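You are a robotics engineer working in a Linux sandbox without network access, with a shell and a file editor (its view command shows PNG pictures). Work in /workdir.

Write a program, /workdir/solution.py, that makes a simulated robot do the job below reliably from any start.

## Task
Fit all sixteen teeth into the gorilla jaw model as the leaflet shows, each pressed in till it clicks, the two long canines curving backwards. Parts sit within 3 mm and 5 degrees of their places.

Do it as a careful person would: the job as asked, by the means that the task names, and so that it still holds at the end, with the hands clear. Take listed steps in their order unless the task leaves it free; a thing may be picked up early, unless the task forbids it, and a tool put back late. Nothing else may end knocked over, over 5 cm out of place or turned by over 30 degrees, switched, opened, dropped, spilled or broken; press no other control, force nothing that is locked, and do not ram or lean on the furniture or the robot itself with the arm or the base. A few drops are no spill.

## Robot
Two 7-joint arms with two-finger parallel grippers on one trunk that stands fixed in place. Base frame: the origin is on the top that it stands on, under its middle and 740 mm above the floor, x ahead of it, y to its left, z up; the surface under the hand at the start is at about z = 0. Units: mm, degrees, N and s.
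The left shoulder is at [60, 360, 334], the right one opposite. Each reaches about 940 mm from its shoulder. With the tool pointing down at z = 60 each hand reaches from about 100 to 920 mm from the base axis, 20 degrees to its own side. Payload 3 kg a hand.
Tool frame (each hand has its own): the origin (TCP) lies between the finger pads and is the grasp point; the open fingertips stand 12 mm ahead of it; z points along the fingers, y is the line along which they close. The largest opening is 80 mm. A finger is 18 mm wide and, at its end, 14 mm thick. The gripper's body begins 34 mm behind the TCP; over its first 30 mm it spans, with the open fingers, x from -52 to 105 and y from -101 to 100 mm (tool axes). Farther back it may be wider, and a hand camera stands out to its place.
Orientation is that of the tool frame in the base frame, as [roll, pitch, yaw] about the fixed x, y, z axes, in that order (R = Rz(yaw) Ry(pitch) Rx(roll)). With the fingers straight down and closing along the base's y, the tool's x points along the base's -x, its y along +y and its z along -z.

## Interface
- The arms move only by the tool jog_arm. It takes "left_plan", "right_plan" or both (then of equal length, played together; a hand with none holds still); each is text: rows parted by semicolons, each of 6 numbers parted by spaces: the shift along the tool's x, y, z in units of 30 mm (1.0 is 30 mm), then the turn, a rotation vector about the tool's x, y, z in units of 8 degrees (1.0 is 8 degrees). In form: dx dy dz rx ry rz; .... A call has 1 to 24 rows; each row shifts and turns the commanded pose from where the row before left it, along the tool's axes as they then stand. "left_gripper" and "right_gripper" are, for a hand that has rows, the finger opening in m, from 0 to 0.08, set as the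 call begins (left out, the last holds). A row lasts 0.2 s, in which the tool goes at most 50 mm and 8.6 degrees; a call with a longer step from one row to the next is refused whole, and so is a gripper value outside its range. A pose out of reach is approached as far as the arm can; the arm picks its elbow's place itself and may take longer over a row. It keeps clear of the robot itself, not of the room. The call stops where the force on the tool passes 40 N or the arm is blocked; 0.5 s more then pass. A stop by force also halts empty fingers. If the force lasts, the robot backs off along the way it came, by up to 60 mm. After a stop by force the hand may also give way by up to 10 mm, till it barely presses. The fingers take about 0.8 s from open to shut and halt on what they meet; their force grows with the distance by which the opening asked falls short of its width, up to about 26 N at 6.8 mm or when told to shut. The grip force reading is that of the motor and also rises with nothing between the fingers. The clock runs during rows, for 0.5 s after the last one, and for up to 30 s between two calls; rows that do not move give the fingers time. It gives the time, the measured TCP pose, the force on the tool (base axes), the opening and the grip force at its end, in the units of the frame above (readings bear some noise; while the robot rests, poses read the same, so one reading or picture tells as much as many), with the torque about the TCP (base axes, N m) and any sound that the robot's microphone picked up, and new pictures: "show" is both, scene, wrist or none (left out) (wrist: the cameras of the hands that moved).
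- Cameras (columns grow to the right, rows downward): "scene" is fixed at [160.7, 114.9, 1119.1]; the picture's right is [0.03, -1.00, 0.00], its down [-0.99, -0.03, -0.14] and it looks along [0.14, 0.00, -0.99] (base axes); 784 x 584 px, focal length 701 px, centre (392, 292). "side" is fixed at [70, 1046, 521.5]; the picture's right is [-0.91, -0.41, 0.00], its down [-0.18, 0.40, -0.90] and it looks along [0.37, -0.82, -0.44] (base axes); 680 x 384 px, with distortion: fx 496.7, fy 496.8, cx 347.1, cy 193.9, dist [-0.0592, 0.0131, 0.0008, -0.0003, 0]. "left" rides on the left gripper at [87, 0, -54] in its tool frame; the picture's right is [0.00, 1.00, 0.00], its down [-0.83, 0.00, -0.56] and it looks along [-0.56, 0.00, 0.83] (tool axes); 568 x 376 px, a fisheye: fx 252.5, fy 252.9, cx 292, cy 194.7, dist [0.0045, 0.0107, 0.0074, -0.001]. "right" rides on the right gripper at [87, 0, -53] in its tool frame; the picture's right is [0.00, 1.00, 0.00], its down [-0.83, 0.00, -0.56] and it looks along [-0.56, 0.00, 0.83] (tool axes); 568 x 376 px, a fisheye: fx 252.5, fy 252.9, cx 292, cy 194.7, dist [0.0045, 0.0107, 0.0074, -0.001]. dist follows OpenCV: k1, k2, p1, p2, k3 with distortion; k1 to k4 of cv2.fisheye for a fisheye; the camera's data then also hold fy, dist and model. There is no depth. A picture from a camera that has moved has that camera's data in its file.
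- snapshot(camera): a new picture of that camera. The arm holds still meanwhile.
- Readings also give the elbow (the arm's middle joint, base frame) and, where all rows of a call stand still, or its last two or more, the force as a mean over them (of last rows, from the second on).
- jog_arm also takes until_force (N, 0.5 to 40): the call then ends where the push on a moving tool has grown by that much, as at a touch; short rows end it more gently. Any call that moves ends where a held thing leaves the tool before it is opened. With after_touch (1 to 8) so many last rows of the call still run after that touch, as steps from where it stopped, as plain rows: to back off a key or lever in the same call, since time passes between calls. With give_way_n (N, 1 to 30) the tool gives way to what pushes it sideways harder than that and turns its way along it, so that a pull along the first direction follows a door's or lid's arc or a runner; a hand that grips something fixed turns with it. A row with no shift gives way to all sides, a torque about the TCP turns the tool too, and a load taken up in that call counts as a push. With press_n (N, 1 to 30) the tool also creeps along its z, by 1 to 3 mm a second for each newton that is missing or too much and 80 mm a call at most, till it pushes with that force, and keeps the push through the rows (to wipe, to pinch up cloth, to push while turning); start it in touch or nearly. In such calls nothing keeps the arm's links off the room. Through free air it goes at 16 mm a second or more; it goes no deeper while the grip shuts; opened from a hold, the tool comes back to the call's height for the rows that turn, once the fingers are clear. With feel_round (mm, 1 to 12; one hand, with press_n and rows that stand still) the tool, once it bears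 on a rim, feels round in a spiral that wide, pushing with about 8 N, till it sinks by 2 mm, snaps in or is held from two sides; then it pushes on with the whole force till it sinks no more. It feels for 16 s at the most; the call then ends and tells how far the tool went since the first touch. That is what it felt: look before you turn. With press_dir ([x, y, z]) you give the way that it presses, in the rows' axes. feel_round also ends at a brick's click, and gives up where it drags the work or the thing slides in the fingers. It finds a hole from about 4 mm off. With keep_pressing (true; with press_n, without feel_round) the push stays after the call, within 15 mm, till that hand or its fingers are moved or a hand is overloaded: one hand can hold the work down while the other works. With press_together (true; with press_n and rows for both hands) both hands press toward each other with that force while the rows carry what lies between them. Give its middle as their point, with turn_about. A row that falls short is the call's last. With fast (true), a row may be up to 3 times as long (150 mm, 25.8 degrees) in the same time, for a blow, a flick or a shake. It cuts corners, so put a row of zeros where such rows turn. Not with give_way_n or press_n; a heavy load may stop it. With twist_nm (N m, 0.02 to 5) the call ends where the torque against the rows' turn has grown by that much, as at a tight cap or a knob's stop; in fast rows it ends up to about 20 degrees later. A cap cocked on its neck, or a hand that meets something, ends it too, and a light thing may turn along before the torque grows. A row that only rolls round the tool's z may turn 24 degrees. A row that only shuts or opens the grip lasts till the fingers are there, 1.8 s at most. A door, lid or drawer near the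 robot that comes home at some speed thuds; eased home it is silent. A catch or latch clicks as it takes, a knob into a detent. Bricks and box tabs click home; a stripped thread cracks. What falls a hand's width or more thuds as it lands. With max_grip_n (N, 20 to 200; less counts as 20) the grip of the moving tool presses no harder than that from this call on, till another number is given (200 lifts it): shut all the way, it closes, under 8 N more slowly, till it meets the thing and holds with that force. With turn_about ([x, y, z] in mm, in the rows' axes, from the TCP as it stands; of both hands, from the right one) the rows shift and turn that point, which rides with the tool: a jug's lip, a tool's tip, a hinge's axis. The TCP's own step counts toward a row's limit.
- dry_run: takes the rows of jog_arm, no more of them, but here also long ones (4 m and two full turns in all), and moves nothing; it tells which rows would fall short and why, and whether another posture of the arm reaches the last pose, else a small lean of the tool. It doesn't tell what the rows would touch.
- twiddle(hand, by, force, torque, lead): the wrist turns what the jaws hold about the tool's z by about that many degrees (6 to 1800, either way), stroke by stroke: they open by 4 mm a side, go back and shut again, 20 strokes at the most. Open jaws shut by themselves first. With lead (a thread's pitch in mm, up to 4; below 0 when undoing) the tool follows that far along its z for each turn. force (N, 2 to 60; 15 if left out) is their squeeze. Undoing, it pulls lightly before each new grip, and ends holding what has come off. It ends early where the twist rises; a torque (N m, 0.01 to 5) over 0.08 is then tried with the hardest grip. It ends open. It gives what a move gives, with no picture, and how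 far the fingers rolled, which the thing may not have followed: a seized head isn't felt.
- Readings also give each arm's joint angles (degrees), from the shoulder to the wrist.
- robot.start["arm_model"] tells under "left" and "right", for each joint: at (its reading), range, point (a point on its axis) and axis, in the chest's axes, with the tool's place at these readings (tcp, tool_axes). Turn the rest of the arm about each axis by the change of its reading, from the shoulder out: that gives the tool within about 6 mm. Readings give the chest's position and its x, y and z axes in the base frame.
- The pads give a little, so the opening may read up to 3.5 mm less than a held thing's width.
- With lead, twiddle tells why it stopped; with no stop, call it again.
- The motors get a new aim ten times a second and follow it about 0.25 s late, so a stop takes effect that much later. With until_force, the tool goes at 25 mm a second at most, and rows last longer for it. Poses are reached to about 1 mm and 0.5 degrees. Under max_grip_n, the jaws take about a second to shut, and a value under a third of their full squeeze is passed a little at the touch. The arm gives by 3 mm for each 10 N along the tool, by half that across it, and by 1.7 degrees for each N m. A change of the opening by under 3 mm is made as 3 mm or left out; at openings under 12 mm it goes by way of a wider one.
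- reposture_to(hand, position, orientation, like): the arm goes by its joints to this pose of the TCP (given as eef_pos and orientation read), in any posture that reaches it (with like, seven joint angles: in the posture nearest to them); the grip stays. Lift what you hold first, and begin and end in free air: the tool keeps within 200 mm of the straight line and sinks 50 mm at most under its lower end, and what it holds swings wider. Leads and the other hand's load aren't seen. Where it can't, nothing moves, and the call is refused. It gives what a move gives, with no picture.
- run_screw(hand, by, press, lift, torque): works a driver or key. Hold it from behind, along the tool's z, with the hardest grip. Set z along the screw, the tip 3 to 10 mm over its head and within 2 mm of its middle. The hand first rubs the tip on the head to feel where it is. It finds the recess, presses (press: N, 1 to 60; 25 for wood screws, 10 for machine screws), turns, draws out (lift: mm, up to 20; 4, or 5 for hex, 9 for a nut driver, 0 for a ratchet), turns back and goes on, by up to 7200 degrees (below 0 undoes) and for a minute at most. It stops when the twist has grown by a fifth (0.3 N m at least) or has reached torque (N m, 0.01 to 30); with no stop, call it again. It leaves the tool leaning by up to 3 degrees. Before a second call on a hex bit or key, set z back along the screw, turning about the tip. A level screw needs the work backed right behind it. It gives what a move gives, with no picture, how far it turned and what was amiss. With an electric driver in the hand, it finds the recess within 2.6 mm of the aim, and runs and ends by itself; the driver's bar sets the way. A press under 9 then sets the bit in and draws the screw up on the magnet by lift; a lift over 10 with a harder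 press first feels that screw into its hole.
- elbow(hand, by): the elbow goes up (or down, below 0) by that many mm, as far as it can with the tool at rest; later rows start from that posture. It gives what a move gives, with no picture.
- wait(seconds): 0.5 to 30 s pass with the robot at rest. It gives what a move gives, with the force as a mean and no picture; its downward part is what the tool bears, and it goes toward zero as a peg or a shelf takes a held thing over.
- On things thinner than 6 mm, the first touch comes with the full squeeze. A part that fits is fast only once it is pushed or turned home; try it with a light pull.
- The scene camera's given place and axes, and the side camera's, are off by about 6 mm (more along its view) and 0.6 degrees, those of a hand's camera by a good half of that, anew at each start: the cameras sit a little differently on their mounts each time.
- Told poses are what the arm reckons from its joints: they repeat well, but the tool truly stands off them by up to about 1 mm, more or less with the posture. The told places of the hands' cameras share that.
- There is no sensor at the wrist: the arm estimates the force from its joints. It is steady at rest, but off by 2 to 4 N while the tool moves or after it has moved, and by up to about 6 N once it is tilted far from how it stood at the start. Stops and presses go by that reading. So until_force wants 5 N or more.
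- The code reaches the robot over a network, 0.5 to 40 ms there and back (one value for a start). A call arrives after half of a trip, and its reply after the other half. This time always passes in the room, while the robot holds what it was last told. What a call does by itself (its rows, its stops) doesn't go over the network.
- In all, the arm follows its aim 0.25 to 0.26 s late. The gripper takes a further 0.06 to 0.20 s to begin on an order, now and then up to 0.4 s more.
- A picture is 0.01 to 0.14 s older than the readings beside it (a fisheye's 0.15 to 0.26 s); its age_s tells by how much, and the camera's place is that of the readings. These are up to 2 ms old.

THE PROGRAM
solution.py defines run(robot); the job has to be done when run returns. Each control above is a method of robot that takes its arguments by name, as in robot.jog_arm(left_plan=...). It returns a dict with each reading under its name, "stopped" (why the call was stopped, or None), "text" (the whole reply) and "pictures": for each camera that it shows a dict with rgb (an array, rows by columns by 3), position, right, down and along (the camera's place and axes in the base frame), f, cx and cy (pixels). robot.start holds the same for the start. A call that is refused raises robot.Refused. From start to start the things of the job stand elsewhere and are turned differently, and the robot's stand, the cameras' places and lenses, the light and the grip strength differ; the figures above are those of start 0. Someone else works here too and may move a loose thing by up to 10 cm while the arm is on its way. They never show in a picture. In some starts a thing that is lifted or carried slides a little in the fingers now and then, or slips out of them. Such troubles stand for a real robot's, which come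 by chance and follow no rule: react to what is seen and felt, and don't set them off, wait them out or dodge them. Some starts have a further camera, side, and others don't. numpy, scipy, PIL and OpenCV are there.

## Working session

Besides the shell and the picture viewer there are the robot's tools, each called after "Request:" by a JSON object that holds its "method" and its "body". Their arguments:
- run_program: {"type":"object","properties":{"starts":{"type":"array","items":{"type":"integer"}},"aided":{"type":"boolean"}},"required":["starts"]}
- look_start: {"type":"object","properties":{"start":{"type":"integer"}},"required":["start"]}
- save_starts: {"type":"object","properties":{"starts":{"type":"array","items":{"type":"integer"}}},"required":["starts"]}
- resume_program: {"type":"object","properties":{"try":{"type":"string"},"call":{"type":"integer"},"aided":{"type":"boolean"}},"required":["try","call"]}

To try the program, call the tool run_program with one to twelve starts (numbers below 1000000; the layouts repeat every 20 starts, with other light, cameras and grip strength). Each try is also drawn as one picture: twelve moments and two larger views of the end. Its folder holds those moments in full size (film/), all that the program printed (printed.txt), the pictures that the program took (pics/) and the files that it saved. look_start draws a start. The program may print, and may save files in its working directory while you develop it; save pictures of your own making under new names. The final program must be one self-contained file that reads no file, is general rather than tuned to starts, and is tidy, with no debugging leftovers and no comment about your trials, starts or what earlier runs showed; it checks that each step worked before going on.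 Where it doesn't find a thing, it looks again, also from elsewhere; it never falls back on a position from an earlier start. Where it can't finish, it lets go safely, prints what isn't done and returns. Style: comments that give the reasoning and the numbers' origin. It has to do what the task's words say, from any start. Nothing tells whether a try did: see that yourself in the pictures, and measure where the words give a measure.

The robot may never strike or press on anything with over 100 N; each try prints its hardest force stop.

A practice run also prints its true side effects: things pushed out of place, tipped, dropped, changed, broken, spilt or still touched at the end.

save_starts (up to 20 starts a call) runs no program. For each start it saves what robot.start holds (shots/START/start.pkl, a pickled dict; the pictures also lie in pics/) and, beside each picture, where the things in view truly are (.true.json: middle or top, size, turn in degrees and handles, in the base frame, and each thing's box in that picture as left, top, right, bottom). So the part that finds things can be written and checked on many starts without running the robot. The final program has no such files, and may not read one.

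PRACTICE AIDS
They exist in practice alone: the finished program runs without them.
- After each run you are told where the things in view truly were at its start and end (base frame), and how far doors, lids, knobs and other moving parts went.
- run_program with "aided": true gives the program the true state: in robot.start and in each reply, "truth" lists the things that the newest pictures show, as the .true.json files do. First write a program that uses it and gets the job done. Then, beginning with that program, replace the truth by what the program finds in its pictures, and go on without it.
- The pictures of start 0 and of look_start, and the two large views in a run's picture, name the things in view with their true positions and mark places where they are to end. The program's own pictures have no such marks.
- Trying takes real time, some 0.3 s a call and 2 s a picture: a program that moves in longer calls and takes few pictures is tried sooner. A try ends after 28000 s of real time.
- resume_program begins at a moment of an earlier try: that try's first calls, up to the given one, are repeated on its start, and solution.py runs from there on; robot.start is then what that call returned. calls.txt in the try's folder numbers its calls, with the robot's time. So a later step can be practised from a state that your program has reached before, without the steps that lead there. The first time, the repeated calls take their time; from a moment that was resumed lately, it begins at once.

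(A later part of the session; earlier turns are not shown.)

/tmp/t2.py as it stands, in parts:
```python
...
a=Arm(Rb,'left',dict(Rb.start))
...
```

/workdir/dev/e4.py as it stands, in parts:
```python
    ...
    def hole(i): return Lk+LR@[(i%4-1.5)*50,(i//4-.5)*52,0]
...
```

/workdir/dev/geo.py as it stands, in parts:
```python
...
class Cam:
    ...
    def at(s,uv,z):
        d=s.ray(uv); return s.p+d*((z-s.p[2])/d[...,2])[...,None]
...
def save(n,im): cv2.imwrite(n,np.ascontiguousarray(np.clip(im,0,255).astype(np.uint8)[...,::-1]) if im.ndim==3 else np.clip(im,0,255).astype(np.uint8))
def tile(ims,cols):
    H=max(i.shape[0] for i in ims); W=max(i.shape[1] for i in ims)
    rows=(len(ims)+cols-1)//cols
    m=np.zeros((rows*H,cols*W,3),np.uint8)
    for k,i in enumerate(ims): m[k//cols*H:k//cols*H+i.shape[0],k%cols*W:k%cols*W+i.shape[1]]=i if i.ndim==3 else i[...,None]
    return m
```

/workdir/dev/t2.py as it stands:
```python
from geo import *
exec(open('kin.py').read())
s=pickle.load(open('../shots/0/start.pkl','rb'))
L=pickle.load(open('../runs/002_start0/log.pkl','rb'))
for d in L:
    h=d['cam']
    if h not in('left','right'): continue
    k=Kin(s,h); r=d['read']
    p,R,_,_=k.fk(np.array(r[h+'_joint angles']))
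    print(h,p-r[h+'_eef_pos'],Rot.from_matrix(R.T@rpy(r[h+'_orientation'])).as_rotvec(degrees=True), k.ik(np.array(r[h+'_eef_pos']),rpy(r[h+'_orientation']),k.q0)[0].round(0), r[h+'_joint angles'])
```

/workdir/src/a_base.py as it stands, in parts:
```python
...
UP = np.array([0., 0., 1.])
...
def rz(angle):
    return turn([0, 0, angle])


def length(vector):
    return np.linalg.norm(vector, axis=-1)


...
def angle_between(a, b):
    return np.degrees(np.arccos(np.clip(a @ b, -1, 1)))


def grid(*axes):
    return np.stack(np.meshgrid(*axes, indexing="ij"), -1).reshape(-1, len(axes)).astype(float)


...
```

```bash
cd /workdir/dev; python - <<'EOF'
from geo import *
ims=[]
for n in (1,3,5,7,8,10):
    L=pickle.load(open(f'../runs/006_start{n}/log.pkl','rb'))
    for cam,tag in(('left','jaw'),('left','top'),('right','survey')):
        d=[d for d in L if d['cam']==cam and d['tag']==tag][0]; ims.append(cv2.resize(d['pic']['rgb'],None,fx=.8,fy=.8,interpolation=cv2.INTER_AREA))
save('../v/a.png',tile(ims,3))
print(type(L[0]['truth']), str(L[1]['truth'])[:300]); print({k:v for k,v in L[1]['pic'].items() if k!='rgb'})
EOF
```

```text
<class 'list'> [{'name': 'gorilla jaw model', 'centre': [306.0, 91.0, 47.0], 'size': [190.0, 260.0, 94.0], 'yaw': -88.0, 'tilt': 0, 'foot_top_z': [0.0, 94.0]}, {'name': 'molar tooth', 'centre': [283.0, 254.0, 11.0], 'size': [26.0, 29.0, 34.0], 'yaw': 91.0, 'tilt': 66, 'foot_top_z': [-8.0, 30.0]}, {'name': 'incisor
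{'position': array([227.2,  90.7, 267. ]), 'right': array([0.001, 1.   , 0.002]), 'down': array([ 0.939, -0.001,  0.344]), 'along': array([ 0.344,  0.001, -0.939]), 'f': 252.5, 'cx': 292.0, 'cy': 194.7, 'fy': 252.9, 'dist': array([ 0.004,  0.011,  0.007, -0.001]), 'model': 'fisheye', 'age_s': 0.202}
```

View /workdir/v/a.png

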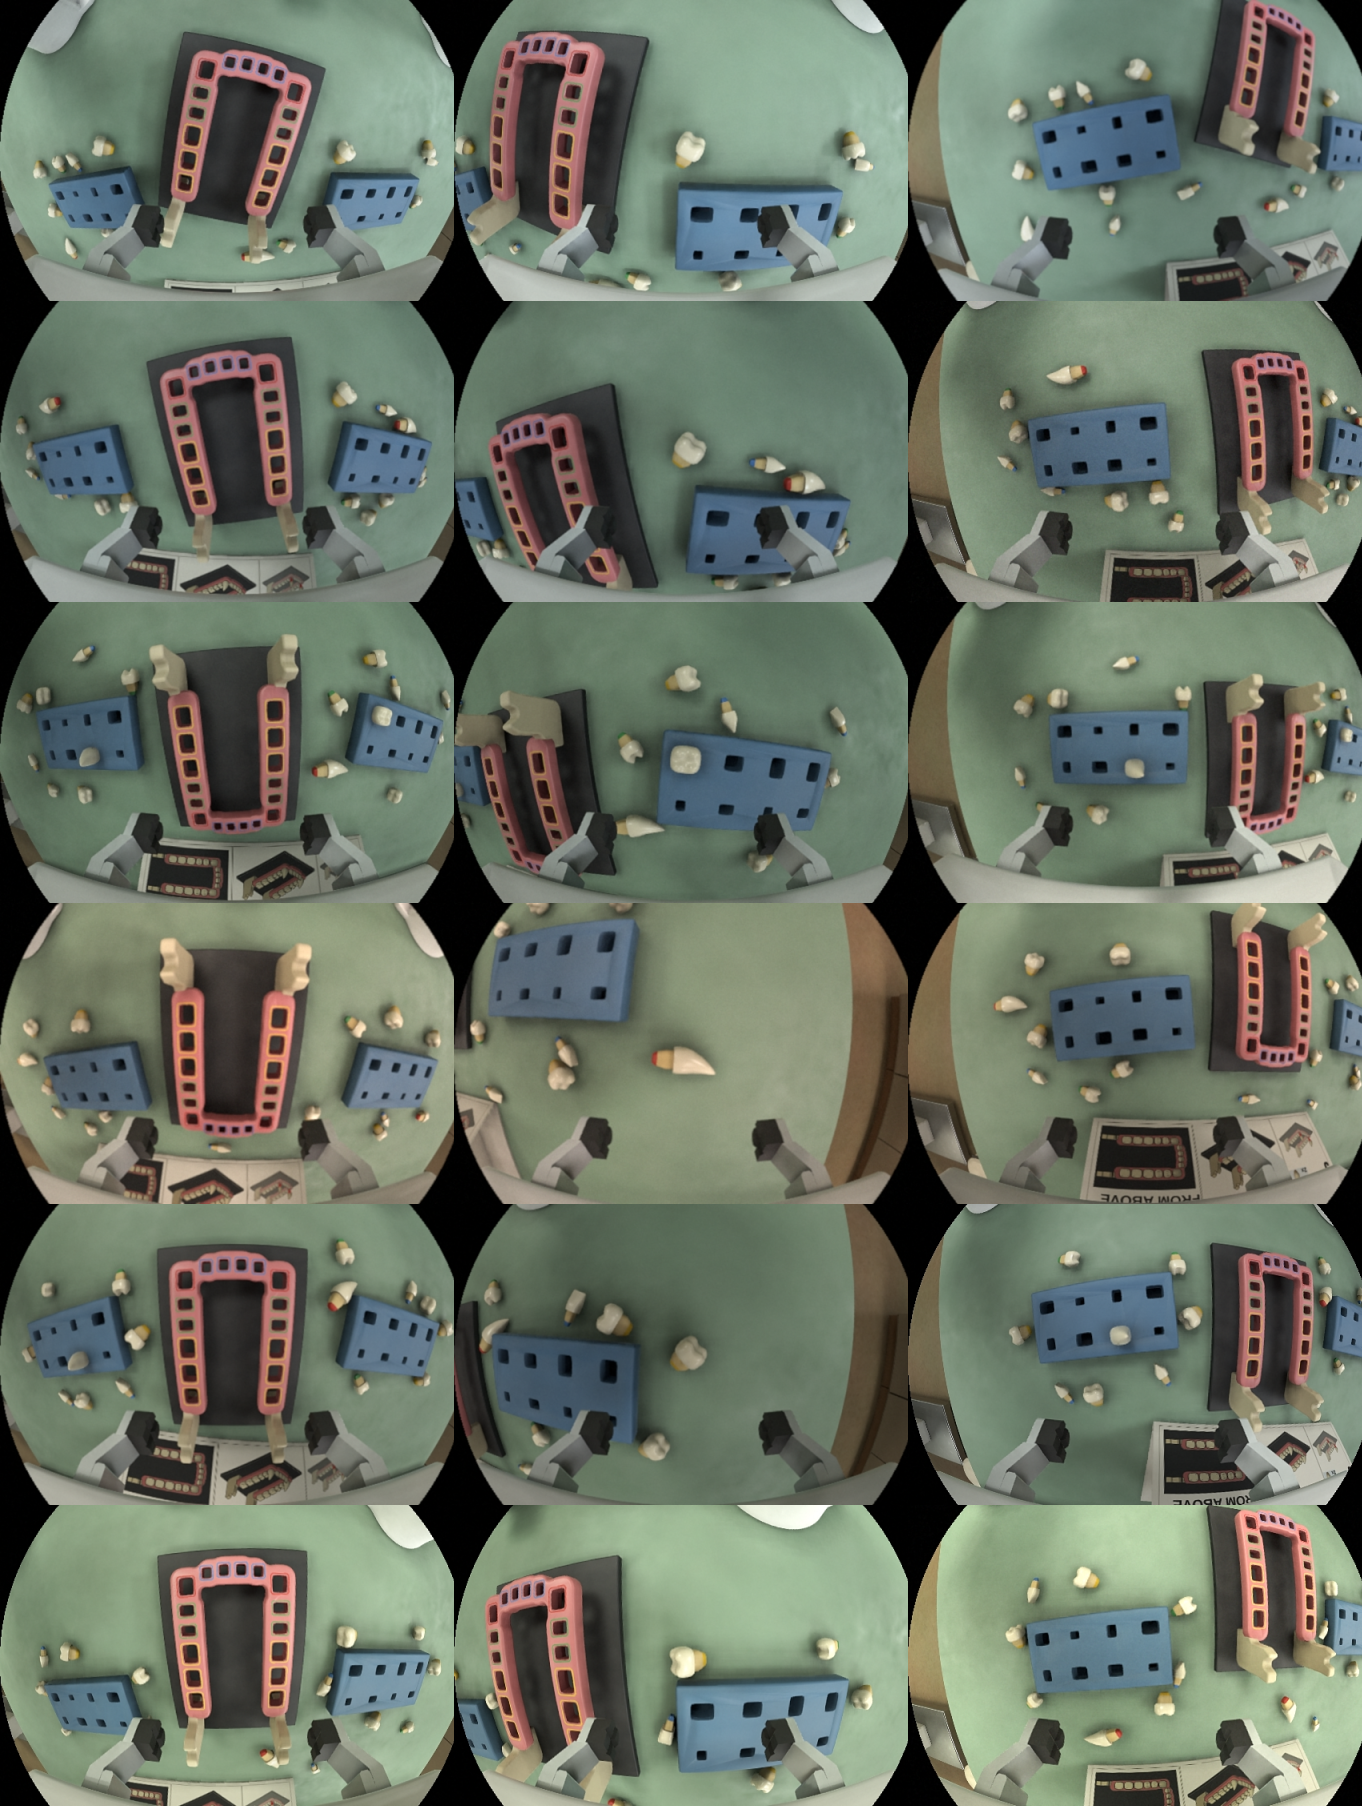

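```bash
cd /workdir/src; cat > b_models.py <<'EOF'
# ---------------------------------------------------------------- the parts

# All sizes in this section are the parts' own, measured with the hand cameras.

ORDER = ("molar", "premolar", "incisor", "canine")  # the leaflet's steps 2 to 5


def ring(z, half_x, half_y, y=0., x=0., power=2., count=24):
    """A level cross-section; a higher power makes it more square."""
    angle = np.arange(count) * 2 * np.pi / count
    c, s = np.cos(angle), np.sin(angle)
    radius = (abs(c) ** power + abs(s) ** power) ** (-1 / power)
    return np.c_[x + half_x * radius * c, y + half_y * radius * s, np.full(count, z)]


class Shape:
    """A kind of tooth as convex pieces; origin at the neck, z up the crown.

    root, crown and cusp are rows of z, half x, half y and offset y, x. The root's
    last span has the kind's colour. rests are the (tilt, roll) in which it comes
    to lie, socket the half size of its socket, waist the z where the crown is
    widest and so where the pads belong.
    """

    def __init__(self, tip, root, crown, power, rests, socket, waist, cusp=(), bent=False):
        self.tip, self.rests, self.socket, self.waist = tip, rests, np.array(socket), waist
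        self.half = np.max([row[1:3] for row in crown], 0)
        self.depth = -root[-1][0]
        root = [ring(*row, power=5.2) for row in root]
        crown = [ring(*row, power=power) for row in crown]
        pieces = [(tip, root[2:]), ("root", root[:3]), ("under", crown[:1])]
        if bent:
            pieces += [("ivory", crown[:4])] + [("ivory", crown[i:i + 2]) for i in range(3, len(crown) - 1)]
        else:
            pieces.append(("ivory", crown))
        if cusp:
            one = np.vstack([ring(*row, count=12) for row in cusp])
            pieces += [("ivory", [one * (sx, sy, 1)]) for sx in (-1, 1) for sy in ((-1, 1) if cusp[0][3] else (1,))]
        self.colours = [colour for colour, _ in pieces]
        self.vertices = np.vstack([np.vstack(rings) for _, rings in pieces])
        self.starts = np.cumsum([0] + [len(np.vstack(rings)) for _, rings in pieces])
        # Half a turn about z changes nothing, save on the bent canine.
        self.flips = (0,) if bent else (0, 180)
        # The skin at about 3 mm, for keeping clear of it.
        rings = np.array(root[::-1] + crown)
        skin = np.vstack([self.vertices, ((rings[1:] + rings[:-1]) / 2).reshape(-1, 3)])
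        self.skin = skin[np.unique(np.round(skin / 3), axis=0, return_index=True)[1]]


SHAPES = {
    "molar": Shape(
        "yellow", [(0, 8, 10.5), (-6.9, 8, 10.5), (-12, 6.4, 8.2), (-16.5, 4.4, 5.5)],
        [(0, 11.8, 13.1), (3, 13, 14.4), (9, 13, 14.5), (13, 12.3, 13.5)], 3.4,
        [(69.5, 0), (65.5, 90), (73, 45), (73, 135), (180, 0)], (8.3, 10.8), 6.5,
        cusp=[(10, 6.1, 6.7, 6.9, 6.4), (14, 5.4, 6.1, 6.9, 6.4), (16.4, 3, 2.7, 6.9, 6.4), (17.2, .6, .6, 6.9, 6.4)]),
    "premolar": Shape(
        "green", [(0, 7.5, 5.4), (-7, 7.5, 5.4), (-12, 5.8, 4.3), (-16.8, 3.8, 2.9)],
        [(0, 10.3, 9.5), (3, 11.4, 10.1), (9, 11.5, 10.3), (13.5, 11, 8.9)], 3.7,
        [(78, 0), (80, 90)], (7.8, 5.8), 6.5,
        cusp=[(11, 5.7, 9.8, 0, 5.9), (16, 4, 5.8, 0, 5.9), (18.5, 1.8, 2.3, 0, 5.9), (19.5, .4, .4, 0, 5.9)]),
    "incisor": Shape(
        "blue", [(0, 4.5, 5.4), (-6.8, 4.5, 5.4), (-12, 3.5, 4.2), (-16.9, 2.4, 2.8)],
        [(0, 7.2, 7.9), (3, 7.5, 8.5), (8.9, 7.9, 8.4), (11, 8, 7.4), (19, 8.1, 3.3), (22.4, 7.7, 1.2)], 3.3,
        [(94, 0), (86, 90)], (4.8, 5.8), 6),
    "canine": Shape(
        "red", [(0, 7.2, 8.9), (-7, 7.2, 8.9), (-16, 5.8, 6.9), (-20.8, 3.6, 4.7)],
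        [(0, 11.4, 12.3), (4, 12, 13), (10.8, 11.7, 12.8, .1), (15, 10.3, 11.8, .5), (22, 8.2, 9.9, 1.8),
         (29, 6.5, 7.7, 4), (36, 4.2, 5, 7.1), (41, 1.9, 2.4, 9.8), (42.9, .7, .5, 10.7)], 3.0,
        [(96, 90), (96, 270), (105, 0)], (7.8, 9.3), 6.5, bent=True),
}


@dataclass(eq=False)
class Tooth:
    kind: str
    R: np.ndarray
    p: np.ndarray
    floor: float = 0.   # height of what it lies on
    sight: float = 0.   # pixels per mm in the picture that gave this pose
    failures: int = 0

    @property
    def shape(self):
        return SHAPES[self.kind]

    @property
    def middle(self):
        return self.p + self.shape.waist * self.R[:, 2]

    @property
    def tilt(self):
        return angle_between(self.R[:, 2], UP)

    def skin(self):
        return self.shape.skin @ self.R.T + self.p

    def moved(self, R, p):
        return Tooth(self.kind, R @ self.R, R @ self.p + p, self.floor, self.sight, self.failures)


@dataclass(eq=False)
class Hole:
    """A socket or a rack hole: its place on the top, and the turn of a tooth in it."""
    kind: str
    x: float
    y: float
    yaw: float = 0.


@dataclass(eq=False)
class Fixture:
    """The jaw or a rack: something with holes that stands flat on the table."""
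    yaw: float
    p: np.ndarray
    holes: list

    def place(self, points):
        return np.asarray(points, float) @ rz(self.yaw).T + self.p

    def local(self, points):
        return (points - self.p) @ rz(self.yaw)

    def covers(self, point, margin=0.):
        return (abs(self.local(point)[..., :2]) < self.HALF + margin).all(-1)

    def seated(self, hole, flip=0):
        """The tooth as it stands when it is all the way in."""
        return Tooth(hole.kind, rz(self.yaw + hole.yaw + flip), self.place([hole.x, hole.y, self.SEAT]))


class Rack(Fixture):
    HALF, TOP, SEAT = np.array([99, 51]), 27.7, 28.
    PLAY = .65  # its holes are this much wider than the sockets, each side
    PLACES = grid([-75, -25, 25, 75], [-26, 26])
    BLOCKS = np.array([[[-99, -51, 0], [99, 51, TOP]]])


class Jaw(Fixture):
    """Origin under the middle of the black plate, y towards the rami (backwards)."""
    HALF, PLATE, TOP, SEAT = np.array([95, 130]), 10., 49.5, 51.6
    PLAY = 0.
    BLOCKS = np.array([[[-95, -130, 0], [95, 130, PLATE]],
                       [[-66, -101, 22], [-34, 76, TOP]], [[34, -101, 22], [66, 76, TOP]],  # gums
                       [[-42, -113, 22], [42, -84, TOP]],
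                       [[-65, 72, PLATE], [-46, 127, 94]], [[46, 72, PLATE], [65, 127, 94]]])  # rami
    # Back to front, and the incisors from one end: then one side of each socket is still free.
    SOCKETS = ([Hole("molar", x, y) for y in (52, 21.5, -9.1) for x in (-50, 50)]
               + [Hole("premolar", x, y) for y in (-35.6, -58.1) for x in (-50, 50)]
               + [Hole("incisor", x, y) for x, y in ((-27, -97.2), (-9, -99.2), (9, -99.2), (27, -97.2))]
               + [Hole("canine", x, -84.1) for x in (-50, 50)])


EOF
cat > /tmp/colour0.py <<'EOF'
import pickle,sys
sys.path.insert(0,'/workdir/dev'); import geo
def feats(rgb):
    f=np.log(cv2.GaussianBlur(rgb.astype(np.float32),(0,0),.6)+8)
    F=np.dstack([f[...,0]-f[...,1],f[...,2]-f[...,1],f.mean(-1)])
    s=F[:250:4,::4].reshape(-1,3); s=s[s[:,2]>3.7]; m=np.median(s[(s[:,0]<0)&(s[:,1]<-.02)],0)
    for _ in range(3): m=np.median(s[length(s[:,:2]-m[:2])<.08],0)
    return F-m,m
ims=[]
for n in (1,3,5,7,8,10):
  L=pickle.load(open(f'../runs/006_start{n}/log.pkl','rb'))
  for cam in('left','right','scene'):
    Fs=[feats(d['pic']['rgb']) for d in L if d['cam']==cam]
    ms=np.array([m for _,m in Fs]); print(n,cam,ms.mean(0).round(2),ms.std(0).round(3))
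    if cam=='scene': continue
    F=np.vstack([f[10:250,90:490].reshape(-1,3) for f,_ in Fs]); C=np.vstack([d['pic']['rgb'][10:250,90:490].reshape(-1,3) for d in L if d['cam']==cam])
    ix=np.clip(((F[:,0]+.9)*130).astype(int),0,299); iy=np.clip(((F[:,1]+1.2)*130).astype(int),0,299)
    H=np.zeros((300,300)); np.add.at(H,(iy,ix),1); S=np.zeros((300,300,3)); np.add.at(S,(iy,ix),C); S/=H[...,None]+1e-9
    S=S/(S.max(-1,keepdims=True)+1e-9)*np.clip(np.log1p(H)/5,0,1)[...,None]*255; S=S.astype(np.uint8)
    for v in np.arange(-1,1.3,.5): cv2.line(S,(int((v+.9)*130),0),(int((v+.9)*130),299),(60,60,60),1); cv2.line(S,(0,int((v+1.2)*130)),(299,int((v+1.2)*130)),(60,60,60),1)
    ims.append(S)
geo.save('../v/a.png',geo.tile(ims,4))
EOF
cat a_base.py b_models.py /tmp/colour0.py > /tmp/t2.py; python /tmp/t2.py
```

```text
1 left [-0.18 -0.13  4.99] [0.004 0.007 0.047]
1 right [-0.18 -0.1   4.91] [0.004 0.004 0.066]
1 scene [-0.18 -0.09  5.  ] [0. 0. 0.]
3 left [-0.19 -0.13  4.79] [0.003 0.005 0.041]
3 right [-0.13 -0.17  4.87] [0.003 0.005 0.051]
3 scene [-0.13 -0.19  4.7 ] [0. 0. 0.]
5 left [-0.18 -0.17  4.77] [0.004 0.004 0.04 ]
5 right [-0.15 -0.18  4.81] [0.005 0.005 0.079]
5 scene [-0.18 -0.18  4.88] [0. 0. 0.]
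7 left [-0.07 -0.21  4.95] [0.003 0.006 0.058]
7 right [-0.09 -0.2   4.86] [0.002 0.004 0.058]
7 scene [-0.11 -0.19  4.77] [0. 0. 0.]
8 left [-0.14 -0.18  4.78] [0.005 0.005 0.062]
8 right [-0.16 -0.15  4.83] [0.004 0.005 0.038]
8 scene [-0.18 -0.14  4.85] [0. 0. 0.]
10 left [-0.15 -0.2   5.08] [0.003 0.007 0.053]
10 right [-0.13 -0.22  5.08] [0.004 0.006 0.062]
10 scene [-0.13 -0.19  5.11] [0. 0. 0.]
```

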